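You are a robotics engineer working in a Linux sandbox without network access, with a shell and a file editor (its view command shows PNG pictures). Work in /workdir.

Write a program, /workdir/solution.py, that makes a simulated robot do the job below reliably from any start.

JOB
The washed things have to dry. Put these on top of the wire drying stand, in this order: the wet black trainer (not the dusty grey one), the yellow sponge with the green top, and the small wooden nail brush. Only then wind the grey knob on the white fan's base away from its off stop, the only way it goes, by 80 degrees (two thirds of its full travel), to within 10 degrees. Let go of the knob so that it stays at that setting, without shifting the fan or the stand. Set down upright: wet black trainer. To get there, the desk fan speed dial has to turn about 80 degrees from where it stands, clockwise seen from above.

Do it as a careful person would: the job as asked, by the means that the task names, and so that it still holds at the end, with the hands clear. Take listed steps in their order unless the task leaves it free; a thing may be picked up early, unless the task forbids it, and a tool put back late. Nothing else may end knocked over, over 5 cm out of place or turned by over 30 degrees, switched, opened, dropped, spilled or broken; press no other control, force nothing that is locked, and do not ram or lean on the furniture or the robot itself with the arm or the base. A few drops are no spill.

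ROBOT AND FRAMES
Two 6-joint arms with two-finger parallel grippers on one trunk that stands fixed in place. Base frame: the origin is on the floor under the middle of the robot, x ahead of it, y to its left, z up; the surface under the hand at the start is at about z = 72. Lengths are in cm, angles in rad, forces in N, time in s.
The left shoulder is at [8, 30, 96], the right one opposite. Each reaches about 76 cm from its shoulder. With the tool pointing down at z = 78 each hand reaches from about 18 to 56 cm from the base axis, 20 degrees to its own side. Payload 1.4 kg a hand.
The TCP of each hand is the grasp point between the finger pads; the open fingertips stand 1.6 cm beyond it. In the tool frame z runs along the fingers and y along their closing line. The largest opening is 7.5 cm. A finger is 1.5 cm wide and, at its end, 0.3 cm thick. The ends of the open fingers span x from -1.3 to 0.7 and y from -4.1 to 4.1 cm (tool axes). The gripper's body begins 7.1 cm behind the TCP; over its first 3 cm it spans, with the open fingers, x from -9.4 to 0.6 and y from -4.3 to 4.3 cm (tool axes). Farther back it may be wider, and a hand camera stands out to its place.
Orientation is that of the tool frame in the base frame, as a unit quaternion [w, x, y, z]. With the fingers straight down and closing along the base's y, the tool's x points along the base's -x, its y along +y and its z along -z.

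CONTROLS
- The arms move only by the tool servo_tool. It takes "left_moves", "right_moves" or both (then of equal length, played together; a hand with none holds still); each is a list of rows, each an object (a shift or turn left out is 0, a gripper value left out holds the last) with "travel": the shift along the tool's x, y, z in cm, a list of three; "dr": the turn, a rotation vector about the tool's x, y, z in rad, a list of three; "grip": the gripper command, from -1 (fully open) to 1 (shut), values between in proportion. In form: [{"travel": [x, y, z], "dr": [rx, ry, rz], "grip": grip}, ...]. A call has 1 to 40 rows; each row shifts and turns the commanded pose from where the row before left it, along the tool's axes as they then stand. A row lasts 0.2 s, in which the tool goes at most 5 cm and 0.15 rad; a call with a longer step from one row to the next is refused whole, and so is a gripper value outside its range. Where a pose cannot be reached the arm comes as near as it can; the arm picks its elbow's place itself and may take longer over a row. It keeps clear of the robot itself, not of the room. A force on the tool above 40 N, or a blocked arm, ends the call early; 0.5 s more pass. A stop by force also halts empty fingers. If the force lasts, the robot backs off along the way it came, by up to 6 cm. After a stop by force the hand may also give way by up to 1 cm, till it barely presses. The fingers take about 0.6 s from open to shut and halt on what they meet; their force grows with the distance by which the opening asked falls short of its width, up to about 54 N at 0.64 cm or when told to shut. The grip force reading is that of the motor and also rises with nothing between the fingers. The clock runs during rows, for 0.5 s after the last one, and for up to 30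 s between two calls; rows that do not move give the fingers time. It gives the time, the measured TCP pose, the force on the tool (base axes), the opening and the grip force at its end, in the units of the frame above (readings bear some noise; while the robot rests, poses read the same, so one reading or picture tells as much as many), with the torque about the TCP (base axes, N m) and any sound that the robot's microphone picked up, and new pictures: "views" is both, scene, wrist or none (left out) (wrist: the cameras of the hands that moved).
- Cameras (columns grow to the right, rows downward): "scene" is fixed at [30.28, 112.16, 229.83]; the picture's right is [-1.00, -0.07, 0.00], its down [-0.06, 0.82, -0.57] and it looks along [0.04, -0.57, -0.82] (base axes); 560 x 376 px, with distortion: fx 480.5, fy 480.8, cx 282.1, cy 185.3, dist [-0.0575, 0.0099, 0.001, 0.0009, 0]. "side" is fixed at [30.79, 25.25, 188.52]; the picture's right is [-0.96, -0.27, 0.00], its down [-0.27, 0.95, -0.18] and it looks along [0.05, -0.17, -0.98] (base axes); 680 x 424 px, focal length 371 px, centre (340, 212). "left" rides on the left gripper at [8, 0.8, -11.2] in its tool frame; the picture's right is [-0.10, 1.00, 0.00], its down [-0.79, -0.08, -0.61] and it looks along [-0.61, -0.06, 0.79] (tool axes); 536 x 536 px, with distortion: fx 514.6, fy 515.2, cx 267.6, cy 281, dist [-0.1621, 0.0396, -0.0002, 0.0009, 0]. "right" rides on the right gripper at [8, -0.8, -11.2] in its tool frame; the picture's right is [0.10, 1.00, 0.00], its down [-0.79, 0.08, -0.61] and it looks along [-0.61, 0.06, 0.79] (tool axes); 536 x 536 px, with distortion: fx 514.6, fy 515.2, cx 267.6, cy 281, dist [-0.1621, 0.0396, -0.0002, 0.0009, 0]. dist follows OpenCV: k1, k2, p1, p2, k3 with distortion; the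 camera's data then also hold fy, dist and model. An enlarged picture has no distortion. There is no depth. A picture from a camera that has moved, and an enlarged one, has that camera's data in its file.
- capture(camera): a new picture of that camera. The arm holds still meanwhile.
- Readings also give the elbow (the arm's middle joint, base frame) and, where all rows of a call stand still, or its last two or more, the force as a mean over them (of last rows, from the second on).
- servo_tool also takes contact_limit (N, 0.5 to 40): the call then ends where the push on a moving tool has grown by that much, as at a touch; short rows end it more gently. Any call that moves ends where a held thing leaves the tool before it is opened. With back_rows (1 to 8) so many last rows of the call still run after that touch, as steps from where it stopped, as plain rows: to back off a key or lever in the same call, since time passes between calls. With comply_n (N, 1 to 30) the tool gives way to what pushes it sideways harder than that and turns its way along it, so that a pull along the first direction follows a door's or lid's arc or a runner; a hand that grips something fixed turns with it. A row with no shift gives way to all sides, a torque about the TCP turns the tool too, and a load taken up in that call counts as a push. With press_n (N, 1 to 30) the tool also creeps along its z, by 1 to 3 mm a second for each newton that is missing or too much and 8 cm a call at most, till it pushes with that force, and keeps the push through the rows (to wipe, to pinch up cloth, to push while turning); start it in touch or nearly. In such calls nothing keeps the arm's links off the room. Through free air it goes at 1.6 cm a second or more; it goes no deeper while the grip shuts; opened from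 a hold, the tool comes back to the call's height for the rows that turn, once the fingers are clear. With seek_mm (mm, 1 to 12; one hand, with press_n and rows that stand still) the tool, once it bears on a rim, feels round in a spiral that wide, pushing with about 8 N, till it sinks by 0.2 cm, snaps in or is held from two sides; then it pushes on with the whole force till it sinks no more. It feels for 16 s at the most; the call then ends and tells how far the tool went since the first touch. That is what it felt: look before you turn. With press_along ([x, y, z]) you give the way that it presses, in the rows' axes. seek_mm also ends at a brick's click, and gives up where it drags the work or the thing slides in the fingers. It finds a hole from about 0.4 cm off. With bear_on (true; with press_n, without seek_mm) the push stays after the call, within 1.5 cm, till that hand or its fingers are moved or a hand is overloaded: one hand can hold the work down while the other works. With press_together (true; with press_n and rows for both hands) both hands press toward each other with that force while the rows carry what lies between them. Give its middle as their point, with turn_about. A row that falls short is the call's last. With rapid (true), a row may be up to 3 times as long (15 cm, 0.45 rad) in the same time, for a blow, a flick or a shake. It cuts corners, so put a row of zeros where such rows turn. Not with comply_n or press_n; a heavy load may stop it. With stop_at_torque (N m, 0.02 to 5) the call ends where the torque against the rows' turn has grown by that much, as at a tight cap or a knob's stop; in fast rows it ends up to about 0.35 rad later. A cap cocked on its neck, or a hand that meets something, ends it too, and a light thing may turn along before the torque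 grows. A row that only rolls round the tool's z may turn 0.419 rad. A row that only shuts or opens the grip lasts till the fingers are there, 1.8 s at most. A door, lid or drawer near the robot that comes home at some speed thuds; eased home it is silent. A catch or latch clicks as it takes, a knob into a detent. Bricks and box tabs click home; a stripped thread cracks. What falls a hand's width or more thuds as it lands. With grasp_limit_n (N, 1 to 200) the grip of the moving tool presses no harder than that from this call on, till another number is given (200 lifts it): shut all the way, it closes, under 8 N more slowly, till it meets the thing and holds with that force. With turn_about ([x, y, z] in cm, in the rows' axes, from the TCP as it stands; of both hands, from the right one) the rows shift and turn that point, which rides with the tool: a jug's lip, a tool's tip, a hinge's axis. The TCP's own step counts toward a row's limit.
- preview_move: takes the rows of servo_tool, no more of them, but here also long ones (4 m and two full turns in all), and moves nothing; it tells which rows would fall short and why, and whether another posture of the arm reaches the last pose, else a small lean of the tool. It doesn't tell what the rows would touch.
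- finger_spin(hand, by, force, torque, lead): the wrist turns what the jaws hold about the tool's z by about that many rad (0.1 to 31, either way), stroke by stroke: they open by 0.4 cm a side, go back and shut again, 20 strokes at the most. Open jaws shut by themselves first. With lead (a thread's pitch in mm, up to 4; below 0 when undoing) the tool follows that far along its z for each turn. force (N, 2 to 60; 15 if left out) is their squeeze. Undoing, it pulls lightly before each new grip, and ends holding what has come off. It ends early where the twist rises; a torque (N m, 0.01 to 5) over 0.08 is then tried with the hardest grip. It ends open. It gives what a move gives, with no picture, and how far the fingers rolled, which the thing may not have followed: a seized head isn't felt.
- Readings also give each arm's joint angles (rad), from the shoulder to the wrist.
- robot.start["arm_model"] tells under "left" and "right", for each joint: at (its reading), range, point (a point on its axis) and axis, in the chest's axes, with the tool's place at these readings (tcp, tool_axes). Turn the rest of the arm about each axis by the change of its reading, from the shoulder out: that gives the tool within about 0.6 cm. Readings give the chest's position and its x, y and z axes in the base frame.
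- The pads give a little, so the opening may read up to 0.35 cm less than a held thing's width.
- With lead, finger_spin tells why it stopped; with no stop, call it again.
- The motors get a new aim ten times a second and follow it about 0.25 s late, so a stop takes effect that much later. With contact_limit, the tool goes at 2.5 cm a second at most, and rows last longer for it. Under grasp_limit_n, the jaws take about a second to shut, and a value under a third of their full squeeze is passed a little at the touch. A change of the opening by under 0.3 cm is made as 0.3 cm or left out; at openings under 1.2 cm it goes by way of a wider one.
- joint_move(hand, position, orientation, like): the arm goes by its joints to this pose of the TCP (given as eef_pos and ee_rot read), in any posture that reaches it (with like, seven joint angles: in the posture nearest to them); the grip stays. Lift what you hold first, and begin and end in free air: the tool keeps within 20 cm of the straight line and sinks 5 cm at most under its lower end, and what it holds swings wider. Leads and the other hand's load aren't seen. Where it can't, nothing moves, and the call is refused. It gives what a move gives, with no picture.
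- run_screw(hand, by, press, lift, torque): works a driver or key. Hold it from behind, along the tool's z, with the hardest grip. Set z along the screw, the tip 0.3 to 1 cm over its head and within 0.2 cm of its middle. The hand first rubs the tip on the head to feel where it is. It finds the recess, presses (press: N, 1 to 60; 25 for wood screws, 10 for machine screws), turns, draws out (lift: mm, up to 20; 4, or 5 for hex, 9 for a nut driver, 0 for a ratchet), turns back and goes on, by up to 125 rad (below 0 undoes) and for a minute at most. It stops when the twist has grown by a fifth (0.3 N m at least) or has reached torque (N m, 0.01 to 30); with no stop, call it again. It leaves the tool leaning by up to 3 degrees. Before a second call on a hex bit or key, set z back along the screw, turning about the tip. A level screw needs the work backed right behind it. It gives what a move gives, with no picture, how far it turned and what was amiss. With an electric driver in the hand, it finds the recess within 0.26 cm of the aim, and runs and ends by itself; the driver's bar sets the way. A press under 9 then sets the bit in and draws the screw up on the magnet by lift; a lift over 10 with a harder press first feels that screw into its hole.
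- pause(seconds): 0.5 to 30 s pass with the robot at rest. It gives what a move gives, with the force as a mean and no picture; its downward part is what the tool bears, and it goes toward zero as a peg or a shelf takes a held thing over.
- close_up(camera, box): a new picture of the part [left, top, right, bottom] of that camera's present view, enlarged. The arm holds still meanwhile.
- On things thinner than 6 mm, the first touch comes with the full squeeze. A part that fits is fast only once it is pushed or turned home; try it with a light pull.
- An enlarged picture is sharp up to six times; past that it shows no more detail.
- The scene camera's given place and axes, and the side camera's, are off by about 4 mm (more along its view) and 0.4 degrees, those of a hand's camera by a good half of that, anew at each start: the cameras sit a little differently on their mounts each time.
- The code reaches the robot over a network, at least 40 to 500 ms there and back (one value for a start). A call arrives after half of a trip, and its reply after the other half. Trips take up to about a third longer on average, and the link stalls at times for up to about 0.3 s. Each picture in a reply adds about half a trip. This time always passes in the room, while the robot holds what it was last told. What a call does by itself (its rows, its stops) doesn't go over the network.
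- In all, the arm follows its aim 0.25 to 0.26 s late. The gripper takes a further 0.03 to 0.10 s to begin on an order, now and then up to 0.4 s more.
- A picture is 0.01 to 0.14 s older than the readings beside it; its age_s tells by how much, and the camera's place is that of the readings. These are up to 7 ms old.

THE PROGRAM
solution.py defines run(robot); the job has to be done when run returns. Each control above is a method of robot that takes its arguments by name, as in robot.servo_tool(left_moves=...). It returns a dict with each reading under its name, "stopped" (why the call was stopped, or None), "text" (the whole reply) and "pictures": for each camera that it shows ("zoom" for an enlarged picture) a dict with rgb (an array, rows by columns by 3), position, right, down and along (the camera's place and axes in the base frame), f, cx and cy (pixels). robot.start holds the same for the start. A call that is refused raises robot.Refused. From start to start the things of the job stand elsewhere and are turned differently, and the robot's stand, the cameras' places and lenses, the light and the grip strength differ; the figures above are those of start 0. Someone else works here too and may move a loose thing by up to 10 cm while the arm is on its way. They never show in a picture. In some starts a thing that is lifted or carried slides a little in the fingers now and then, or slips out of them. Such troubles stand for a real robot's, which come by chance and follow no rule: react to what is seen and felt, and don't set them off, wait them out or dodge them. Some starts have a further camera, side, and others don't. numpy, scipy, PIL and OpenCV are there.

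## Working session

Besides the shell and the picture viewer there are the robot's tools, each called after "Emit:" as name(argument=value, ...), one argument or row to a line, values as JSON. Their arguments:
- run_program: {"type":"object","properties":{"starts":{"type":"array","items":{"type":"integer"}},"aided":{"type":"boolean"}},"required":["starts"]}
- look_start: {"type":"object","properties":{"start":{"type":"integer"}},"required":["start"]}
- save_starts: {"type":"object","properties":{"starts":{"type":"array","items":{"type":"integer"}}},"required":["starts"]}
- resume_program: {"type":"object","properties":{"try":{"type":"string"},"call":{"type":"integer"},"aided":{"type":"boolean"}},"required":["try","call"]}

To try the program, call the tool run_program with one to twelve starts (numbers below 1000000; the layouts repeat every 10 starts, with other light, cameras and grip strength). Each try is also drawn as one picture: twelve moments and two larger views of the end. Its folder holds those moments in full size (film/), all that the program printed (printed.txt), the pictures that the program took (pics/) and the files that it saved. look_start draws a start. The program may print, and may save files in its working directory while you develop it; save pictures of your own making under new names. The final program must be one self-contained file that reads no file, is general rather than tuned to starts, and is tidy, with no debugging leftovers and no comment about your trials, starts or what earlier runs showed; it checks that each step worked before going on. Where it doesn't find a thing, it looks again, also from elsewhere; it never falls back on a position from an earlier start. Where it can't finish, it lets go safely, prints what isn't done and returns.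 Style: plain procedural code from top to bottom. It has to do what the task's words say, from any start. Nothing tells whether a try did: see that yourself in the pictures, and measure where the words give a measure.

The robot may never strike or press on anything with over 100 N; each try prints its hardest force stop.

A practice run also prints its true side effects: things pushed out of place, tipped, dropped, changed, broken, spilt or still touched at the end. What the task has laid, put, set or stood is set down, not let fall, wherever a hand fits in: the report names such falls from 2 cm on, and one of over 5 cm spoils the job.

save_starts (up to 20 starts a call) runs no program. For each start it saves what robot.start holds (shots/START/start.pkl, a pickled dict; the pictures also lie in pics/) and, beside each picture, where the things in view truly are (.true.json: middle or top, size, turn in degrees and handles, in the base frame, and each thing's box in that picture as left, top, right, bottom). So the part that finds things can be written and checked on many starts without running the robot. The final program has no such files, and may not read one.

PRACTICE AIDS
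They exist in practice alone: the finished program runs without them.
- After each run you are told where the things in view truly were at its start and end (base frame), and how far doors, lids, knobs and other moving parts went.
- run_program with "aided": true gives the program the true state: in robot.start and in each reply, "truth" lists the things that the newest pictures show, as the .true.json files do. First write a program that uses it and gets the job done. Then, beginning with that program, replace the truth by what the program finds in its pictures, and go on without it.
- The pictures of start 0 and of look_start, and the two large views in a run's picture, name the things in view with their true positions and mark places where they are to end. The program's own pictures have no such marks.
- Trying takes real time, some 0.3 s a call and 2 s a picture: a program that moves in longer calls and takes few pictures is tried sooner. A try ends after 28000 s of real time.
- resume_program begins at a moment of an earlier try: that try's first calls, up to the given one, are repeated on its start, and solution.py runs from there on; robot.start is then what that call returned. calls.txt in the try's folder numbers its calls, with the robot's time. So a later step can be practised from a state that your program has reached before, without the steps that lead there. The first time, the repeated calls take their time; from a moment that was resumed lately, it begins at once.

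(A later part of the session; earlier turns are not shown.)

```bash
cd /workdir && cat src/1_head.py src/2_shapes.py
```

```text
"""Put the wet trainer, the sponge and the nail brush on the drying stand, then set the fan's knob.

Lengths are in cm and angles in rad. Things are found by fitting simple solid models to the
pictures: roughly with the fixed cameras, then finely with the camera of the hand that is to
take them. A thing's "place" is a 4 x 4 matrix. A hand's pose is a "station": x, y, z, heading,
sideways roll and forward lean of the fingers.
"""
from itertools import product
from types import SimpleNamespace

import cv2
import numpy as np
from scipy.optimize import minimize
from scipy.spatial import ConvexHull
from scipy.spatial.transform import Rotation

DEG = np.pi / 180
UP = np.array([0.0, 0.0, 1.0])
TABLE_Z = 72.0
STAND_Z = TABLE_Z + 12.8
OPEN, KNOB_OPENING = 7.5, 5.4
THINGS = ["trainer", "sponge", "brush"]
SHOULDERS = {"left": np.array([6.0, 30.0, 96.0]), "right": np.array([6.0, -30.0, 96.0])}
PARKED = {"left": np.array([21, 33, 100, 10 * DEG, 0, 15 * DEG]),
          "right": np.array([21, -33, 100, -10 * DEG, 0, 15 * DEG])}


class Unfinished(Exception):
    """The job cannot be carried on."""


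# ---------------------------------------------------------------- geometry

def unit(angle):
    return np.stack([np.cos(angle), np.sin(angle), 0 * angle], -1)


def wrap(angle, period=2 * np.pi):
    return (angle + period / 2) % period - period / 2


def dot(a, b):
    return (a * b).sum(-1)


def turn(vector):
    return cv2.Rodrigues(np.asarray(vector, float))[0]


def bearing(vector):
    return np.arctan2(vector[..., 1], vector[..., 0])


def place_at(position, axes):
    place = np.eye(4)
    place[:3, :3], place[:3, 3] = axes, position
    return place


def apply(place, points):
    return np.asarray(points) @ place[:3, :3].T + place[:3, 3]


def nudged(place, shift, spin, pivot):
    """The place turned by a rotation vector about the pivot, and shifted."""
    axes = turn(spin)
    return place_at(pivot + shift - axes @ pivot, axes) @ place


def tool_axes(stations):
    angles = np.asarray(stations)[..., 3:] * [1, 1, -1] + [0, 0, np.pi]
    return Rotation.from_euler("ZXY", angles).as_matrix()


def tool_place(station):
    return place_at(station[:3], tool_axes(station))


def station_of(place):
    heading, roll, pitch = Rotation.from_matrix(place[:3, :3]).as_euler("ZXY")
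    return np.array([*place[:3, 3], heading, roll, wrap(np.pi - pitch)])


def raised(stations, height):
    return stations + np.array([0, 0, height, 0, 0, 0])


def backed(grip, height):
    """Above a grip, and drawn back along the fingers so that their camera has it in view."""
    back = 1.6 * max(0, height - LOW) * np.tan(grip[5]) * unit(grip[3])
    return raised(grip, height) - [*back, 0, 0, 0]


def route(stations, step):
    """Stations along the straight legs between the given ones, about step cm apart."""
    path = [stations[0]]
    for a, b in zip(stations, stations[1:]):
        length = max(np.linalg.norm((b - a)[:3]), 25 * np.linalg.norm((b - a)[3:]), 0.01)
        path.extend(np.linspace(a, b, int(np.ceil(length / step)) + 1)[1:])


def climb(score, steps, trials):
    """Maximise score, starting from zero with these step sizes; return the argument and value."""
    ways = np.diag(np.array(steps, float))[np.flatnonzero(steps)]
    start = np.zeros(len(ways))
    best = minimize(lambda x: -score(x @ ways), start, method="Nelder-Mead",
                    options={"initial_simplex": np.vstack([start, np.eye(len(ways))]),
                             "maxfev": trials, "xatol": 0.02, "fatol": np.inf})
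    return best.x @ ways, -best.fun


# ---------------------------------------------------------------- models
# A model is a list of convex parts, each with a colour. Its origin is the middle of its foot.

def block(xs, ys, zs):
    return np.array(list(product(xs, ys, zs)), float)


def rounded(length, width, radius, zs):
    corners = block([radius - length / 2, length / 2 - radius],
                    [radius - width / 2, width / 2 - radius], zs)
    rim = radius * unit(np.arange(12) * 30 * DEG)
    points = (corners[:, None] + rim).reshape(-1, 3)
    return points[ConvexHull(points).vertices]


def lathe(centre, axis, *sections):
    """A solid of revolution about the x (0) or z (2) axis, from (offset, radius) sections."""
    circle = np.roll(unit(np.arange(16) * 22.5 * DEG), axis + 1, 1)
    return np.vstack([centre + np.eye(3)[axis] * at + radius * circle for at, radius in sections])


def trainer_model():
    # From heel to toe: x, the sole's two edges, the upper's height and its two edges.
    ribs = [(-11.4, -0.9, 0.5, 8.6, -0.3, 0.1), (-10.0, -2.9, 3.0, 8.5, -2.0, 1.6),
            (-7.0, -3.5, 3.5, 7.8, -2.7, 2.6), (-3.5, -3.4, 3.3, 8.0, -2.4, 2.0),
            (-0.5, -3.6, 3.2, 8.8, -2.3, 2.1), (3.0, -4.6, 4.4, 7.1, -1.7, 1.9),
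            (6.0, -4.5, 4.7, 5.5, -2.5, 3.1), (9.5, -3.5, 4.2, 5.2, -1.4, 2.5),
            (12.0, -1.9, 3.0, 3.9, -1.0, 2.4), (13.2, 0.2, 1.2, 3.0, -0.3, 0.8)]
    sole, upper = [], []
    for x, right, left, height, top_right, top_left in ribs:
        spring = np.interp(x, [6, 13], [0, 1.1])
        sole.append(block([x], [right, left], [spring, spring + 2]))
        upper.append(np.vstack([block([x], [right, left], [spring + 2]),
                                block([x], [top_right, top_left], [height])]))
    spans = [(0, 3), (2, 5), (4, 10)]
    opening = rounded(8.6, 4.4, 2.1, [7.9, 8.0]) + [-5.8, 0, 0]
    return ([("white", np.vstack(sole[a:b])) for a, b in spans]
            + [("charcoal", np.vstack(upper[a:b])) for a, b in spans] + [("black", opening)])


def finger_parts(opening):
    """The two fingers, in tool axes."""
    # From tip to root: the span along x, the thickness and z.
    ribs = [((-0.5, 0.7), 0.2, 1.35), ((-2.8, 0.75), 0.65, -1.5), ((-9.4, 0.6), 2.7, -5.3)]
    sections = [block(xs, [opening / 2, opening / 2 + thick], [z]) for xs, thick, z in ribs]
    return [np.vstack(sections[i:i + 2]) * [1, side, 1] for i in (0, 1) for side in (1, -1)]


STAND_HALF = np.array([15.3, 12.8])
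KNOB = np.array([-6.0, 0, 0])  # The fan faces along its own -x; the knob is at the front.
MODELS = {
    "trainer": trainer_model(),
    "sponge": [("yellow", rounded(9, 6, 0.6, [0, 2.4])), ("green", rounded(9, 6, 0.6, [2.4, 3.2]))],
    "brush": [("bristle", rounded(8.4, 2.8, 1.0, [0, 1.5])),
              ("wood", rounded(9.5, 3.6, 1.3, [1.5, 3.3]))],
    "stand": [("wires", block([-15.3, 15.3], [-12.8, 12.8], [12.6]))]
    + [("rod", block([x - 0.25, x + 0.25], [-12.8, 12.8], [12.4, 12.8])) for x in (-15, 15)]
    + [("rod", block([-15.3, 15.3], [y - 0.25, y + 0.25], [12.4, 12.8])) for y in (-12.5, 12.5)],
    "fan": [("casing", lathe([0, 0, 26.5], 0, (2, 5.5), (8, 5.3), (11.5, 4))),
            ("cage", lathe([0, 0, 26.5], 0, (-7.5, 5), (-6, 11), (-3.15, 13.4), (1.5, 8))),
            ("blades", lathe([0, 0, 26.5], 0, (-4.2, 10.5), (-2, 10.5))),
            ("white", lathe([0, 0, 0], 2, (0, 10.2), (1.1, 10.2), (3.6, 3))),
            ("white", lathe(KNOB, 2, (1, 3.3), (3.6, 3.3))),
            ("white", lathe([0.5, 0, 0], 2, (3, 1.7), (13, 1.7))),
            ("spot", lathe(KNOB, 2, (3.6, 1.6), (5.05, 1.5)))],
    "knob": [("grey", lathe([0, 0, 0], 2, (3.6, 1.58), (4.88, 1.45), (5.03, 1.31))),
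             ("grey", np.vstack([block([-1.4, 1.4], [-0.39, 0.39], [5.0, 5.97]),
                                 block([-1.34, 1.34], [-0.33, 0.33], [6.03])])),
             ("pointer", block([0.57, 1.41], [-0.1, 0.1], [6.17, 6.24]))],
}
MODELS["foot"] = MODELS["fan"][3:]
MODELS["profile"] = [("dark", part) for _, part in MODELS["knob"][:2]]
MODELS["fingers"] = [("dark", part) for part in finger_parts(KNOB_OPENING)]
MODELS["collar"] = [(colour, part * [1, 1, 1.15]) for colour, part in MODELS["trainer"]
                    if part[:, 0].max() < 0]
CORNERS = {name: np.vstack([part for _, part in model]) for name, model in MODELS.items()}
PALM = block([-9.4, 0.6], [-6.4, 6.4], [-9.5, -5.3])
TRUNK = block([-9, 15.5], [-42, 42], [83, 89.3])


def middle_of(name, place):
    return apply(place, (CORNERS[name].min(0) + CORNERS[name].max(0)) / 2)


def shifted_by(name, old, new):
    return np.linalg.norm(apply(new, CORNERS[name]) - apply(old, CORNERS[name]), axis=1).max()


def resting(name, point, heading, roll):
    """The place of a thing that lies on this point, rolled about its long axis."""
    axes = turn(UP * heading) @ turn([roll, 0, 0])
    if not roll:
        return place_at(point, axes)
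    corners = CORNERS[name] @ axes.T
    middle = middle_of(name, place_at(0, axes))
    return place_at(point - np.array([*middle[:2], corners[:, 2].min()]), axes)


def stand_margin(world, point):
    """How far inside the edge of the stand's top this point lies, seen from above."""
    return (STAND_HALF - abs(apply(np.linalg.inv(world.places["stand"]), point)[..., :2])).min(-1)


def hand_balls(opening):
    """Balls (x, y, z, radius in tool axes) that stand in for the hand; the first six are tips."""
    finger = [(-0.3, 0.2, 1.1, 0.5), (-0.3, 0.5, -1.0, 0.8), (-2.2, 0.5, -1.3, 0.8),
              (-0.6, 0.9, -3.6, 1.2), (-4.6, 0.9, -3.6, 1.2), (-0.8, 1.2, -6.0, 1.5),
              (-8.0, 1.2, -6.2, 1.5)]
    balls = [(x, side * (opening / 2 + y), z, r) for x, y, z, r in finger for side in (1, -1)]
    balls += [(x, y, -8.8, 2.0) for x in (-7.6, -4.4, -1.2) for y in (-3.2, 0, 3.2)]
    balls += [(-4.4, 0, -12.5, 3.4), (-4.4, 0, -17, 3.8), (1.5, 0, -14.5, 1.0),
              (4.8, 0, -12.9, 1.0), (8, 0, -11.2, 1.7)]
    return np.array(balls)


def arm_posture(hand, stations):
    """Balls for the arm's links at these stations, and the reach (cm) that it has to spare."""
    upper, fore = 26.39, 25.23
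    axes = tool_axes(stations)
    wrist = stations[:, :3] - axes @ [4.44, 0, 16.61]
    swing = bearing(wrist - SHOULDERS[hand])
    out, across = unit(swing), unit(swing + np.pi / 2)
    pitch = np.arctan2(dot(axes[..., 2], out), axes[:, 2, 2]) % (2 * np.pi)
    link = np.sin(pitch)[:, None] * out + np.cos(pitch)[:, None] * UP
    back = np.cross(across, link)
    roll = np.arctan2(dot(axes[..., 0], np.cross(axes[..., 2], back)), dot(axes[..., 0], back))
    shoulder, joint = SHOULDERS[hand] + 2 * out, wrist - 7.41 * link
    ahead, above = dot(joint - shoulder, out), (joint - shoulder)[:, 2]
    span = np.hypot(ahead, above)
    bend = np.arccos(np.clip((span ** 2 - upper ** 2 - fore ** 2) / (2 * upper * fore), -1, 1))
    lift = np.arctan2(ahead, above) - np.arctan2(fore * np.sin(bend), upper + fore * np.cos(bend))
    elbow = shoulder + upper * (np.sin(lift)[:, None] * out + np.cos(lift)[:, None] * UP)
    leeway = np.min([1.536 - abs(pitch - lift - bend - 0.241), 2.06 - abs(roll), 2.81 - bend,
                     1.536 + lift, 1.4 - abs(np.arcsin(dot(axes[..., 2], across)))], 0)
    links = [wrist - 6.5 * back, wrist, *np.linspace(joint, elbow, 6),
             *np.linspace(elbow, shoulder, 6)[1:], shoulder - 4 * UP]
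    return np.stack(links, 1), np.minimum(upper + fore - span, 15 * leeway)
```

```bash
cd /workdir && cat src/3_vision.py
```

```text
# ---------------------------------------------------------------- seeing

COLOURS = ["table", "white", "charcoal", "black", "yellow", "green", "bristle", "wood", "wires",
           "rod", "casing", "cage", "blades", "spot", "grey", "pointer", "dark"]
KEY_COLOURS = {"trainer": ["charcoal"], "sponge": ["green", "yellow"], "brush": ["wood"],
               "stand": ["wires"], "fan": ["white"], "foot": ["white"], "knob": ["grey"],
               "collar": ["charcoal"], "profile": ["dark"], "fingers": ["dark"]}
KEY_HEIGHTS = {"trainer": 5, "sponge": 3, "brush": 3, "stand": 12.6, "fan": 1.5}
HEADINGS = {"trainer": range(0, 360, 45), "sponge": range(0, 180, 45), "brush": range(0, 180, 45),
            "stand": range(0, 180, 45), "fan": range(-120, 121, 20)}
RESTING_ROLLS = {"trainer": (0, 100, -100), "sponge": (0, 180, 90, -90), "brush": (0, 180, 90, -90)}
PART_OF = {"foot": "fan", "knob": "fan", "profile": "fan", "fingers": "fan", "collar": "trainer"}
FAINT = ["bristle", "casing", "cage", "blades"]
RANGE = (20, 76), (-48, 62)
VIEW_RADII = {"trainer": 24, "sponge": 14, "brush": 14, "stand": 32, "fan": 32, "foot": 14, "knob": 2.8,
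              "collar": 10}


def project(picture, points):
    """Where points lie in a picture, lens distortion included."""
    offset = points - picture["position"]
    depth = np.maximum(offset @ picture["along"], 1e-3)
    x, y = offset @ picture["right"] / depth, offset @ picture["down"] / depth
    k1, k2, p1, p2, k3 = picture.get("dist", np.zeros(5))
    r2 = np.minimum(x * x + y * y, 1.2)
    gain = 1 + r2 * (k1 + r2 * (k2 + r2 * k3))
    x, y = (x * gain + 2 * p1 * x * y + p2 * (r2 + 2 * x * x),
            y * gain + 2 * p2 * x * y + p1 * (r2 + 2 * y * y))
    return np.stack([picture["cx"] + picture["f"] * x,
                     picture["cy"] + picture.get("fy", picture["f"]) * y], -1)


def fill(view, image, points, value):
    """Paint the outline of a convex solid into an image of this view."""
    seen = (points - view.position) @ view.lens
    pixels = (16 * seen[:, :2] / np.maximum(seen[:, 2:], 1.0)).astype(np.int32)
    if seen[:, 2].max() > 1:
        cv2.fillConvexPoly(image, cv2.convexHull(pixels), value, shift=4)


def ground(view, height):
    """The point at this height that each pixel of the view looks at."""
    reach = (height - view.position[2]) / np.minimum(view.rays[..., 2:], -1e-3)
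    return view.position + view.rays * reach


def within(points, xs, ys):
    x, y = points[..., 0], points[..., 1]
    return (x > xs[0]) & (x < xs[1]) & (y > ys[0]) & (y < ys[1])


def disc(radius):
    return cv2.getStructuringElement(cv2.MORPH_ELLIPSE, (2 * max(1, round(radius)) + 1,) * 2)


def hull_of(mask):
    """The convex hull of a mask, less its specks."""
    hull = cv2.morphologyEx(np.uint8(mask), cv2.MORPH_OPEN, disc(4))
    return cv2.fillConvexPoly(hull, cv2.convexHull(cv2.findNonZero(hull)), 1) if hull.any() else hull


def robot_mask(world, view):
    mask = np.zeros(view.rays.shape[:2], np.uint8)
    for hand in SHOULDERS:
        at, opening = station(world, hand), world.readings[hand + "_grip_width"]
        if np.linalg.norm(at[:3] - view.position) < 15:
            own = np.zeros_like(mask)
            for part in [PALM, *finger_parts(opening)]:
                fill(view, own, apply(tool_place(at), part), 1)
            mask |= cv2.dilate(own, disc(0.018 * view.focal))
            continue
        balls = hand_balls(opening)
        centres = np.vstack([apply(tool_place(at), balls[:, :3]), arm_posture(hand, at[None])[0][0]])
        radii = np.pad(balls[:, 3] + 1.3, (0, len(centres) - len(balls)), constant_values=5.5)
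        for centre, radius in zip(centres, radii):
            if (centre - view.position) @ view.axes[2] > 10:
                fill(view, mask, centre + radius * unit(np.arange(12) * 30 * DEG) @ view.axes, 1)
    if world.held:
        carried = tool_place(station(world, world.held.hand)) @ world.held.in_hand
        fill(view, mask, apply(carried, 1.2 * CORNERS[world.held.name]), 1)
    if ((TRUNK - view.position) @ view.axes[2]).min() > 10:
        fill(view, mask, TRUNK, 1)
    return mask


def things_mask(world, view, names):
    mask = np.zeros(view.valid.shape, np.uint8)
    for name in names:
        if (world.places[name][:3, 3] - view.position) @ view.axes[2] > 5:
            for _, part in MODELS[name]:
                fill(view, mask, apply(world.places[name], part), 1)
    return cv2.dilate(mask, disc(0.6 * view.scale)) > 0


def grade_colours(world, view, rgb):
    """For each colour, how much each pixel looks like it (-1 to 1), judged against the table."""
    def above(value, limit, width):
        return np.clip((value - limit) / width, -1, 1)

    def every(*grades):
        return np.min(grades, 0)

    logs = np.log(cv2.GaussianBlur(rgb, (0, 0), 0.8) + 6)
    tones = np.dstack([logs[..., 0] - logs[..., 1], logs[..., 2] - logs[..., 1], logs[..., 1]])
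    bare = view.valid & within(ground(view, TABLE_Z), (24, 75), (-42, 70))
    bare &= ~things_mask(world, view, world.places.keys() - {"stand"})
    samples = tones[bare if bare.sum() > 200 else view.valid]
    pinkness = samples[:, 0] + samples[:, 1]
    reference = np.median(samples[pinkness >= np.percentile(pinkness, 45)], 0)
    red, blue, light = np.moveaxis(tones - reference, -1, 0)

    pink = red + blue + 0.08 * light
    table = every(above(pink, -0.17, 0.06), above(blue, -0.15, 0.07), above(-red, -0.25, 0.1))
    white = every(above(light, 0.45, 0.2), above(-red, 0.05, 0.05), above(blue, -0.2, 0.08))
    wood = every(above(light, 0.15, 0.2), above(-blue, 0.13, 0.08),
                 above(blue, -0.5, 0.1), above(red + 0.2 * light, -0.15, 0.08))
    wood = np.minimum(wood, 0.25 + hull_of(view.valid & (table > 0.5)))  # The room has wood, too.
    sharp = np.log(rgb[..., 1] + 6)
    thin = cv2.morphologyEx(sharp, cv2.MORPH_TOPHAT, disc(0.6 * view.scale))
    mesh = cv2.morphologyEx(thin, cv2.MORPH_CLOSE, disc(1.1 * view.scale))
    mesh = np.log(cv2.morphologyEx(mesh, cv2.MORPH_OPEN, disc(1.1 * view.scale)) + 0.02)
    wires = above(mesh - np.percentile(mesh[view.valid], 35), 0.5, 0.3)
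    spot = cv2.morphologyEx(light, cv2.MORPH_BLACKHAT, disc(2.3 * view.scale))
    sky = cv2.dilate(above(blue - red, 0.42, 0.1), disc(1.0 * view.scale))
    shade = np.log(rgb.max(-1) + 6)
    view.light = light
    view.tones = tones - reference #DEV
    view.reference = reference #DEV
    return {
        "table": table,
        "white": white,
        "charcoal": every(above(-pink, 0.17, 0.06), above(-light, -0.5, 0.15),
                          above(red, -0.46, 0.06), above(blue, -0.24, 0.06)),
        "black": above(-light, 1.15, 0.4),
        "yellow": every(above(-blue, 0.3, 0.12), above(-pink, 0.35, 0.12), above(red, -0.4, 0.1)),
        "green": every(above(-red, 0.36, 0.12), above(-blue, 0.12, 0.08)),
        "bristle": 0.3 * np.maximum(wood, white),
        "wood": wood,
        "wires": wires,
        "rod": wires + 3 * above(thin, 0.3, 0.3) + 2,
        "casing": 0.3 * white,
        "cage": 0.1 * np.maximum(wires, white),
        "blades": 0.1 * np.maximum(wires, white) + 0.4 * (sky + 1),
        "spot": 4 * every(above(spot, 0.42, 0.2), above(light + spot, 0.5, 0.2)) + 3,
        "grey": above(-light, -np.percentile(light[view.valid], [4, 55]).mean(), 0.15),
        "pointer": 0 * light,
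        "dark": above(cv2.GaussianBlur(shade, (0, 0), 0.4 * view.scale), shade, 0.2),
    }


def make_view(world, picture, centre, radius, size=220):
    """Re-aim a picture at a ball of this radius, undistorted, with the robot masked out."""
    position = np.array(picture["position"], float)
    distance = np.linalg.norm(centre - position)
    along = (centre - position) / distance
    right = np.cross(picture["down"], along)
    right /= np.linalg.norm(right)
    axes = np.array([right, np.cross(along, right), along])
    scale, middle = size / 2 / radius, (size - 1) / 2
    focal = scale * distance
    rows, columns = (np.mgrid[:size, :size] - middle) / focal
    view = SimpleNamespace(position=position, axes=axes, scale=scale, focal=focal,
                           lens=axes.T @ [[focal, 0, 0], [0, focal, 0], [middle, middle, 1]],
                           rays=np.dstack([columns, rows, np.ones_like(rows)]) @ axes)
    pixels = project(picture, position + view.rays).astype(np.float32)
    height, width = picture["rgb"].shape[:2]
    view.valid = within(pixels, (1, width - 2), (1, height - 2)) & (robot_mask(world, view) == 0)
    if view.valid.sum() < 500:
        return None
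    smooth = cv2.GaussianBlur(picture["rgb"].astype(np.float32), (0, 0), 0.4 * picture["f"] / focal)
    view.rgb = cv2.remap(smooth, pixels, None, cv2.INTER_LINEAR, borderMode=cv2.BORDER_REPLICATE)
    grades = grade_colours(world, view, view.rgb)
    view.grades = np.array([0 * view.light] + [grades[colour] for colour in COLOURS], np.float32)
    return view


def grade_of(view, colours):
    return view.grades[[1 + COLOURS.index(colour) for colour in colours]].max(0)


def visible(world, view, name, place):
    """The pixels in which neither the robot nor another known thing stands before this one."""
    def stands_before(other):
        if other == "stand":
            return place[2, 3] < STAND_Z - 4
        offset = (world.places[other] - place)[:3, 3]
        return name == "stand" or offset @ (view.position - place[:3, 3]) > 0

    others = world.places.keys() - {PART_OF.get(name, name)}
    return view.valid & ~things_mask(world, view, filter(stands_before, others))


def paint(view, name, place):
    """An image that holds, for each pixel, the colour of the model's part seen there."""
    labels = np.zeros(view.valid.shape, np.uint8)
    from_above = (view.position - place[:3, 3]) @ place[:3, 2] > 0
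    for colour, part in MODELS[name][::1 if from_above else -1]:
        fill(view, labels, apply(place, part), 1 + COLOURS.index(colour))
    return labels


def fit(world, views, name, guesses, steps):
    """Move each guessed place until the model covers its colours; return the best and its quality.

    The quality (up to 1) tells how well the thing stands out from what lies around it.
    """
    views = list(filter(None, views))
    if not views:
        return guesses[0], 0.0
    masks = [visible(world, view, name, guesses[0]) for view in views]
    grades = [(view.grades * mask).ravel() for view, mask in zip(views, masks)]
    pixels = np.arange(masks[0].size)
    steps = np.array(steps, float)

    def changed(guess, change):
        # Shifts go along the thing's own axes or, if all three are free, along those of the view.
        ways = views[0].axes if steps[:3].all() else turn(-UP * bearing(guess[:3, 0]))
        return nudged(guess, change[:3] @ ways, change[3:], middle_of(name, guess))

    def cover(guess, change):
        if (abs(change) > 4 * steps).any():
            return -1e9
        place = changed(guess, change)
        return sum(grade[paint(view, name, place).ravel() * np.intp(len(pixels)) + pixels].sum()
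                   for view, grade in zip(views, grades))

    def settle(guess, change, share, trials):
        more, value = climb(lambda x: cover(guess, change + x), share * steps, trials)
        return value, guess, change + more

    found = [(0, guess, np.zeros(6)) for guess in guesses]
    for keep, share, trials in ((None, 1, 35), (3, -0.7, 100), (1, 0.4, 400), (1, -0.3, 400)):
        found = sorted((settle(*start, share, trials) for _, *start in found[:keep]),
                       key=lambda result: -result[0])
    place = changed(*found[0][1:])
    inner, outer, shown = [], [], 0.0
    for view, mask in zip(views, masks):
        labels = paint(view, name, place)
        body = ~np.isin(labels, [0] + [1 + COLOURS.index(colour) for colour in FAINT])
        ring = (cv2.dilate(np.uint8(body), disc(2 * view.scale)) > 0) & (labels == 0) & mask
        inner.append(np.take_along_axis(view.grades, labels[None], 0)[0][body & mask])
        outer.append((grade_of(view, ["table"]) - grade_of(view, KEY_COLOURS[name]))[ring] / 2)
        shown = max(shown, len(inner[-1]) / max(1, body.sum()))
    inner, outer = np.concatenate(inner), np.concatenate(outer)
    if shown < 0.25 or len(outer) < 50:
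        return place, 0.0
    return place, (inner.clip(-1, 1).mean() + outer.mean()) / 2


def fit_near(world, name, place, pictures, steps):
    """Fit a thing close to a given place."""
    views = [make_view(world, picture, middle_of(name, place), VIEW_RADII[name])
             for picture in pictures if picture]
    return fit(world, views, name, [place], steps)


def hunches(view, name, height, count):
    """The likeliest points for the thing's middle, at this height, within the arms' range."""
    points = ground(view, height)
    grade = grade_of(view, KEY_COLOURS[name]) * view.valid
    width = 0.17 * np.ptp(CORNERS[name][:, 1]) * view.scale
    around = (grade_of(view, ["table"]) - grade) * view.valid
    heat = cv2.GaussianBlur(grade, (0, 0), width) + 0.4 * cv2.GaussianBlur(around, (0, 0), 3 * width)
    heat[~(view.valid & within(points, *RANGE))] = -9
    for _ in range(count):
        peak = np.unravel_index(heat.argmax(), heat.shape)
        if heat[peak] > 0:
            yield points[peak]
        heat[np.linalg.norm(points - points[peak], axis=-1) < 0.45 * VIEW_RADII[name]] = -9


def search(world, pictures, name):
    """Look for a thing in these pictures: turned any way, upright or not, on table or stand."""
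    wide = []
    for picture in pictures:
        distance = np.linalg.norm(picture["position"] - [48, 0, TABLE_Z])
        wide.append(make_view(world, picture, picture["position"] + distance * picture["along"],
                              distance * min(0.65, picture["cx"] / picture["f"]), 440))
    supports = [TABLE_Z, STAND_Z] if name in world.handled else [TABLE_Z]
    rolls = RESTING_ROLLS[name] if name in world.handled else [0]
    best = (None, 0.0)
    for support in supports:
        points = []
        for view in filter(None, wide):
            for point in hunches(view, name, support + KEY_HEIGHTS[name], 4):
                if all(np.linalg.norm(point - other) > 4 for other in points):
                    points.append(point)
        for point in points:
            if support == STAND_Z and stand_margin(world, point) < -3:
                continue
            centre = point + UP * 14 * (name == "fan")
            views = [make_view(world, picture, centre, VIEW_RADII[name]) for picture in pictures]
            guesses = [resting(name, [*point[:2], support], heading * DEG, roll * DEG)
                       for heading in HEADINGS[name] for roll in rolls]
            place, quality = fit(world, views, name, guesses, [2, 2, 0, 0, 0, 0.3])
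            if quality > best[1] and within(place[:3, 3], *RANGE):
                best = place, quality
    return best
```

```bash
cd /workdir && cat src/4_plan.py
```

```text
# ---------------------------------------------------------------- planning

HOVER, LOW = 8.5, 5.2  # Heights over a grip: where the hand arrives, and where it goes straight down.
# Hand poses before the knob: distance back from it, height over the table, lean in degrees.
KNOB_GRIP = (0.45, 5.05, 65)
KNOB_ABOVE = (1.2, 5.6, 65)
KNOB_ENTRY = (3.6, 6.6, 64)
KNOB_NEAR = (5.0, 8.5, 45)
KNOB_FAR = (10.0, 12.5, 20)
# In tool axes: a hand's camera, and the direction in which the fingers hide least from it.
HAND_CAMERA = np.array([8.0, 0, -11.2])
CLEAR_SIGHT = np.array([-0.47, 0, 0.88])


def outermost(name):
    """A few points of the model that span nearly all of it."""
    reaches = CORNERS[name] / np.ptp(CORNERS[name], axis=0) @ block(*[(-1, 0, 1)] * 3).T
    return CORNERS[name][np.unique(reaches.argmax(0))]


def solids_of(name, place):
    if name == "stand":
        return [apply(place, block([-15.3, 15.3], [-12.8, 12.8], [0, 12.8]))]
    if name == "fan":
        return [apply(place, part) for _, part in MODELS[name]]
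    return [apply(place, outermost(name) * [1, 1, 1.2 if name == "trainer" else 1])]


def gap_meter(solids):
    """A function that gives the distance from points to the nearest of these convex solids."""
    faces = [np.unique(ConvexHull(solid).equations.round(3), axis=0) for solid in solids]

    def gap(points):
        columns = points.reshape(-1, 3).T
        gaps = [(planes[:, :3] @ columns + planes[:, 3:]).max(0) for planes in faces]
        return np.min(gaps, 0).reshape(points.shape[:-1])
    return gap


def obstacles(world, without=()):
    return gap_meter([TRUNK] + [solid for name, place in world.places.items()
                                if name not in without for solid in solids_of(name, place)])


def ball_gaps(gap, stations, balls):
    """Gap of each of the hand's balls at each station, to the obstacles and to the table."""
    points = stations[:, None, :3] + balls[:, :3] @ tool_axes(stations).transpose(0, 2, 1)
    return gap(points) - balls[:, 3], points[..., 2] - TABLE_Z - balls[:, 3]


def arm_gaps(gap, hand, stations):
    links, spare = arm_posture(hand, stations)
    return gap(links[:, :5]) - 4.0, spare


def room(gap, hand, stations, balls):
    """The least gap between the obstacles and the hand or arm, over all these stations."""
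    return min(ball_gaps(gap, stations, balls)[0].min(), arm_gaps(gap, hand, stations)[0].min())


def load_balls(grip):
    """The held thing, in tool axes, as balls of no size."""
    return np.pad(apply(grip.in_hand, outermost(grip.name)), [(0, 0), (0, 1)])


def plan_path(world, hand, goal, balls, without=()):
    """Stations from where the hand is to the goal, by way of two points that keep it clear."""
    start, gap = station(world, hand), obstacles(world, without)

    def shortfalls(path):
        to_things, to_table = ball_gaps(gap, path, balls)
        to_arm, spare = arm_gaps(gap, hand, path)
        gaps = np.hstack([np.minimum(to_things, to_table + 1), to_arm, 2 + spare[:, None]])
        wanted = np.minimum(3.5, np.linspace(gaps[0], gaps[-1], len(path)).clip(0.5) + 1)
        return (wanted - gaps).clip(0), gaps[1:-1].min()

    def path_by(vias):
        legs = [start, *vias, goal]
        return np.vstack([np.linspace(a, b, 9)[:-1] for a, b in zip(legs, legs[1:])] + [goal])

    def merit(vias):
        path = path_by(vias)
        length = np.linalg.norm(np.diff(path, axis=0) * [1, 1, 1, 15, 40, 25], axis=1).sum()
        return -(shortfalls(path)[0].max(1) ** 2).sum() - 0.05 * length

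    top = max(start[2], goal[2])
    tries = [np.array([raised(a, top + rise - a[2]) for a in np.linspace(start, goal, 11)[picks]])
             for rise in (0, 5, 10, 16) for picks in ([0, 10], [3, 7], [0, 5], [5, 10])]
    vias = max(tries, key=merit)
    leaning = 0 if world.held else 0.2
    change, _ = climb(lambda x: merit(vias + x.reshape(2, 6)), [4, 4, 4, 0.3, 0, leaning] * 2, 300)
    vias = vias + change.reshape(2, 6)
    if shortfalls(route([start, *vias, goal], 1.0))[1] < -0.5:
        return None
    return [*vias, goal]


def grips(name, place):
    """Ways to take the thing as it lies, with the fingers' opening and the width they will hold."""
    axes, corners = place[:3, :3], apply(place, CORNERS[name])
    if name == "trainer":
        # One finger goes inside the collar. Both are rolled to match its wall, which leans inward.
        holds = [(apply(place, [-5.7, 2.5 * side, 5.8]), axes[:, 1] * side, 0.9) for side in (1, -1)]
        styles = [(lean, twist, 0.06 * (34 - lean), 8)
                  for lean in (12, 22, 28, 34, 40) for twist in (0, -10, 10, -20, 20)]
    else:
        middle = middle_of(name, place)
        middle[2] = max(corners[:, 2].min() + 2.3, corners[:, 2].max() - 1.5)
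        holds = [(middle, axis, width) for axis, width in zip(axes.T, np.ptp(CORNERS[name], axis=0))
                 if abs(axis[2]) < 0.7 and width < OPEN - 1]
        styles = product((0, 10, 20, 28, 35, 42), (0, -15, 15), (0, 2), [0])
    for (point, outward, width), way, (lean, twist, back, roll) in product(holds, (1, -1), styles):
        heading = wrap(bearing(outward * way) - np.pi / 2)
        point = point - back * unit(heading)
        opening = min(OPEN, width + (3.5 if name == "trainer" else 2.6))
        if not twist or opening < OPEN:
            # Closing fingers that are twisted against the thing turn it into line with them.
            aligned = np.array([*point, heading, way * roll * DEG, lean * DEG])
            yield SimpleNamespace(
                name=name, station=aligned + [0, 0, 0, twist * DEG, 0, 0], opening=opening,
                width=width, in_hand=np.linalg.inv(tool_place(aligned)) @ place,
                merit=-abs(lean - 24) / 15 - abs(twist) / 10 - back / 5)


def clear_grips(world, name, without=()):
    """The grips that a hand can reach and has room for, best first; of like ones only the best."""
    gap, best = obstacles(world, (name, *without)), {}
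    for hand in SHOULDERS:
        for grip in grips(name, world.places[name]):
            descent = np.array([backed(grip.station, height) for height in (0, LOW, HOVER)])
            spare = arm_posture(hand, descent)[1].min()
            clear = room(gap, hand, descent, hand_balls(grip.opening)) if spare > 0.5 else -1
            grip.hand = hand
            grip.merit += 0.5 * min(spare, 3) + min(clear, 3) + 2 * min(clear - 1.5, 0)
            kind = (hand, *grip.in_hand.round(1).ravel())
            if clear > 0 and (kind not in best or grip.merit > best[kind].merit):
                best[kind] = grip
    return sorted(best.values(), key=lambda grip: -grip.merit)[:16]


def spots_for(world, grips):
    """Ways to set a thing on the stand from these grips: the best for each place and direction."""
    name, stand = grips[0].name, world.places["stand"]
    grid = apply(stand, block(np.arange(-13.5, 14, 1.5), np.arange(-12, 13, 1.5), [0]))
    least, ample = (-2, 1.0) if name == "trainer" else (0, 2.5)
    knob_hand = np.vstack([apply(tool_place(at), hand_balls(OPEN)[:, :3])
                           for at in knob_stations(world.places["fan"])])
    found = []
    for grip in grips:
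        headings = bearing(stand[:3, 3] - SHOULDERS[grip.hand]) + np.arange(-80, 81, 10) * DEG
        spots = np.array([[*point, heading, *grip.station[4:]] for point in grid for heading in headings])
        points = load_balls(grip)[:, :3] @ tool_axes(spots).transpose(0, 2, 1)
        spots[:, 2] = STAND_Z - points[..., 2].min(1)
        points += spots[:, None, :3]
        inside, middles = stand_margin(world, points).min(1), points.mean(1)
        spare = np.minimum(*(arm_posture(grip.hand, raised(spots, up))[1] for up in (0, LOW)))
        wires_crossed = np.ptp(points @ stand[:3, 0], axis=1) / 1.5
        to_knob_hand = np.linalg.norm(middles[:, None] - knob_hand, axis=-1).min(1)
        merits = (grip.merit + 2 * np.minimum(inside, ample) + np.minimum(spare, 2)
                  + np.minimum(wires_crossed, 4) + np.minimum(to_knob_hand - 11, 0))
        for i in np.flatnonzero((inside > least) & (stand_margin(world, middles) > (5 if name == "trainer" else 2.5)) & (spare > 0.7)):
            cell = (*(middles[i, :2] // 2.8), spots[i, 3] // (30 * DEG))
            found.append((merits[i], cell, grip, spots[i]))

    gap, best = obstacles(world, (name, "stand")), {}
    for merit, cell, grip, spot in sorted(found, key=lambda entry: -entry[0]):
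        if cell not in best:
            balls = np.vstack([hand_balls(release_opening(grip)), load_balls(grip)])
            way_out = np.array([spot, backed(spot, LOW), backed(spot, HOVER)])
            clear = room(gap, grip.hand, way_out, balls)
            best[cell] = clear > 0.7 and SimpleNamespace(
                grip=grip, station=spot, place=tool_place(spot) @ grip.in_hand,
                merit=merit + crowding(clear),
                balls=np.vstack([np.column_stack([apply(tool_place(at), balls[:, :3]), balls[:, 3]])
                                 for at in (spot, way_out[2], grip.station)]))
    return list(filter(None, best.values()))


def release_opening(grip):
    return min(grip.opening, grip.width + (3.5 if grip.name == "trainer" else 1.5))


def crowding(gap):
    return np.minimum(gap - 3, 0) - 20 * (gap < 0.7)


def plan_spot(world, grips):
    """Choose a grip and a spot on the stand that also leave room for the things still to come."""
    first = THINGS.index(grips[0].name)
    choices = [spots_for(world, grips)]
    if not choices[0]:
        return None
    for later in range(first + 1, len(THINGS)):
        grips = clear_grips(world, THINGS[later], without=THINGS[first:later])
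        choices.append(grips and spots_for(world, grips))
    choices = list(filter(None, choices))

    def conflicts(earlier, later):
        gap = gap_meter(solids_of(earlier[0].grip.name, np.eye(4)))
        balls = np.array([spot.balls for spot in later], np.float32)
        return np.array([crowding((gap(apply(np.linalg.inv(spot.place), balls[..., :3]))
                                   - balls[..., 3]).min(1)) for spot in earlier])

    merits = [np.array([spot.merit for spot in spots]) for spots in choices]
    if len(choices) == 2:
        merits[0] += (conflicts(*choices) + merits[1]).max(1)
    if len(choices) == 3:
        rest = conflicts(*choices[1:]) + merits[1][:, None] + merits[2]
        merits[0] += [(rest + second[:, None] + third).max() for second, third in
                      zip(conflicts(choices[0], choices[1]), conflicts(choices[0], choices[2]))]
    return choices[0][merits[0].argmax()]


def plan_outlook(world, point):
    """A hand and a station from which its camera has this point well in view."""
    gap, best, best_merit = obstacles(world), None, -np.inf
    for hand, lean, distance, swing in product(SHOULDERS, (-15, 0, 15, 30), (44, 38, 32), (0, -30, 30)):
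        at = np.array([0, 0, 0, bearing(point - SHOULDERS[hand]) + swing * DEG, 0, lean * DEG])
        at[:3] = point - apply(tool_place(at), HAND_CAMERA + distance * CLEAR_SIGHT)
        merit = distance / 4 - lean / 15 - abs(swing) / 30
        if (merit > best_merit and at[0] < 42 and at[2] > STAND_Z + 6
                and arm_posture(hand, at[None])[1] > 1 and room(gap, hand, at[None], hand_balls(OPEN)) > 3):
            best, best_merit = (hand, at), merit
    return best


def knob_station(fan, back, height, lean, swing=0.0):
    """The hand before the knob, pointing at it from a heading swung off the fan's axis (degrees)."""
    spot = KNOB - back * unit(swing * DEG) + height * UP
    return station_of(fan @ tool_place(np.array([*spot, swing * DEG, 0, lean * DEG])))


def knob_stations(fan):
    return [knob_station(fan, *KNOB_GRIP, swing) for swing in (-12, 12)] + [
        knob_station(fan, *KNOB_NEAR), knob_station(fan, *KNOB_FAR)]
```

```bash
cd /workdir && cat src/5_motion.py
```

```text
# ---------------------------------------------------------------- moving and looking

FAIR, GOOD = 0.35, 0.5  # Qualities of a fit: enough to go by, and enough to stop searching.


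def call(world, control, **arguments):
    reply = getattr(world.robot, control)(**arguments)
    if "time_s" in reply:
        world.readings = reply
    return reply


def station(world, hand):
    w, x, y, z = world.readings[hand + "_ee_rot"]
    axes = Rotation.from_quat([x, y, z, w]).as_matrix()
    return station_of(place_at(world.readings[hand + "_eef_pos"], axes))


def follow(world, hand, stations, step, **options):
    """Give the hand the steps between these stations; return why it was stopped, if it was."""
    path = route(stations, step)
    axes = tool_axes(path)
    rows = [{"travel": (shift @ a).tolist(), "dr": Rotation.from_matrix(a.T @ b).as_rotvec().tolist()}
            for shift, a, b in zip(np.diff(path[:, :3], axis=0), axes, axes[1:])]
    for first in range(0, len(rows), 40):
        reply = call(world, "servo_tool", **{hand + "_moves": rows[first:first + 40]}, **options)
        if reply["stopped"]:
            return reply["stopped"]
    return None


def move(world, hand, goals, step=3.0, **options):
    return follow(world, hand, [station(world, hand), *goals], step, **options)


def reach(world, hand, goals, step=3.0, slack=0.3, **options):
    """Move, then take up what the soft joints have left undone."""
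    stopped = move(world, hand, goals, step, **options)
    for _ in range(2):
        error = goals[-1] - station(world, hand)
        if stopped or max(np.linalg.norm(error[:3]), 12 * np.linalg.norm(error[3:])) < slack:
            break
        stopped = move(world, hand, goals[-1:], 1.0, **options)
    return stopped


def set_fingers(world, hand, opening, **options):
    """Open or shut the fingers; return the opening that they come to."""
    row = {"grip": float(np.clip(1 - 2 * opening / OPEN, -1, 1))}
    return call(world, "servo_tool", **{hand + "_moves": [row]}, **options)[hand + "_grip_width"]


def press_down(world, hand, seconds):
    """Let the hand sink till it, or what it holds, bears lightly on something."""
    down = (-UP @ tool_axes(station(world, hand))).tolist()
    rows = [{"travel": [0, 0, 0]}] * round(5 * seconds)
    return call(world, "servo_tool", **{hand + "_moves": rows}, press_n=3, press_along=down)["stopped"]


def travel(world, hand, goal, slack=0.25, without=()):
    """Go to a station along a clear path; return whether the hand got there."""
    balls = hand_balls(world.readings[hand + "_grip_width"])
    if world.held:
        balls = np.vstack([balls, load_balls(world.held)])
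    path = plan_path(world, hand, goal, balls, without)
    if path is None or reach(world, hand, path, 2.0 if world.held else 3.0, slack):
        return False
    return np.linalg.norm((station(world, hand) - goal)[:3]) < 1.5 + slack


def park(world, but=None):
    for hand, goal in PARKED.items():
        if hand != but and np.linalg.norm((station(world, hand) - goal)[:3]) > 4:
            travel(world, hand, goal, slack=3)


def snap(world, camera, centre=None, radius=None):
    """A picture from this camera, enlarged around a ball if one is given; None if out of view."""
    if centre is None:
        return call(world, "capture", camera=camera)["pictures"][camera]
    whole = snap(world, camera) if camera in SHOULDERS else world.robot.start["pictures"][camera]
    pixels = project(whole, centre + radius * np.vstack([np.eye(3), -np.eye(3)]))
    size = whole["rgb"].shape[1::-1]
    low, high = np.clip([pixels.min(0), pixels.max(0)], 0, size).astype(int)
    if (high - low).min() < 16:
        return None
    box = [*low.tolist(), *high.tolist()]
    return call(world, "close_up", camera=camera, box=box)["pictures"]["zoom"]


def fixed_pictures(world, *ball):
    return [snap(world, camera, *ball) for camera in world.robot.start["pictures"]
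            if camera not in SHOULDERS]


def outlooks(world, near, fixed):
    """Pictures from the fixed cameras, then from the hands all over the table, nearest first."""
    park(world)
    if fixed:
        yield fixed_pictures(world)
    points = sorted(block([31, 50], [-32, -11, 11, 33], [TABLE_Z]),
                    key=lambda point: np.linalg.norm(point - near))
    for point in [near, *points]:
        hand, at = plan_outlook(world, point) or (None, None)
        if hand:
            park(world, but=hand)
            set_fingers(world, hand, OPEN)
            if travel(world, hand, at, slack=3):
                yield [snap(world, hand)]


def find(world, names, fixed=True):
    """Locate these things anew, looking from one place after another till each is seen well."""
    known = [middle_of(name, world.places[name]) for name in names if name in world.places]
    qualities = dict.fromkeys(names, FAIR)
    for pictures in outlooks(world, known[0] if known else np.array([35, -15, TABLE_Z]), fixed):
        for name in names:
            if qualities[name] < GOOD:
                place, quality = search(world, pictures, name)
                if quality > qualities[name]:
                    world.places[name], qualities[name] = place, quality
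        if min(qualities.values()) >= GOOD:
            break
    park(world)
    for name in names:
        if qualities[name] == FAIR:
            raise Unfinished(f"the {name} was not found")


def look_again(world, name, hand=None, steps=(1.5, 1.5, 0, 0, 0, 0.15), least=FAIR):
    """Fit a thing near its last place, with a hand's camera or else with the fixed ones.

    If it is seen, note its place and return how far off it was; if not, return infinity.
    """
    old, model = world.places[name], name
    if hand and name == "trainer":
        # From so close only the collar shows, and it doesn't tell where it lies lengthwise.
        model, steps, least = "collar", (0, 0.8, 0.6, 0, 0, 0), least - 0.1
    ball = middle_of(name, old), VIEW_RADII[name]
    pictures = [snap(world, hand)] if hand else fixed_pictures(world, *ball)
    place, quality = fit_near(world, model, old, pictures, steps)
    if quality < least:
        return np.inf
    world.places[name] = place
    return shifted_by(name, old, place)


def check_on(world, name):
    """How far the fixed cameras show a thing to have moved; zero if it is hidden from them."""
    before = world.places[name]
    if look_again(world, name) == np.inf:
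        place, quality = search(world, fixed_pictures(world), name)
        if quality > GOOD + 0.05:
            world.places[name] = place
    return shifted_by(name, before, world.places[name])
```

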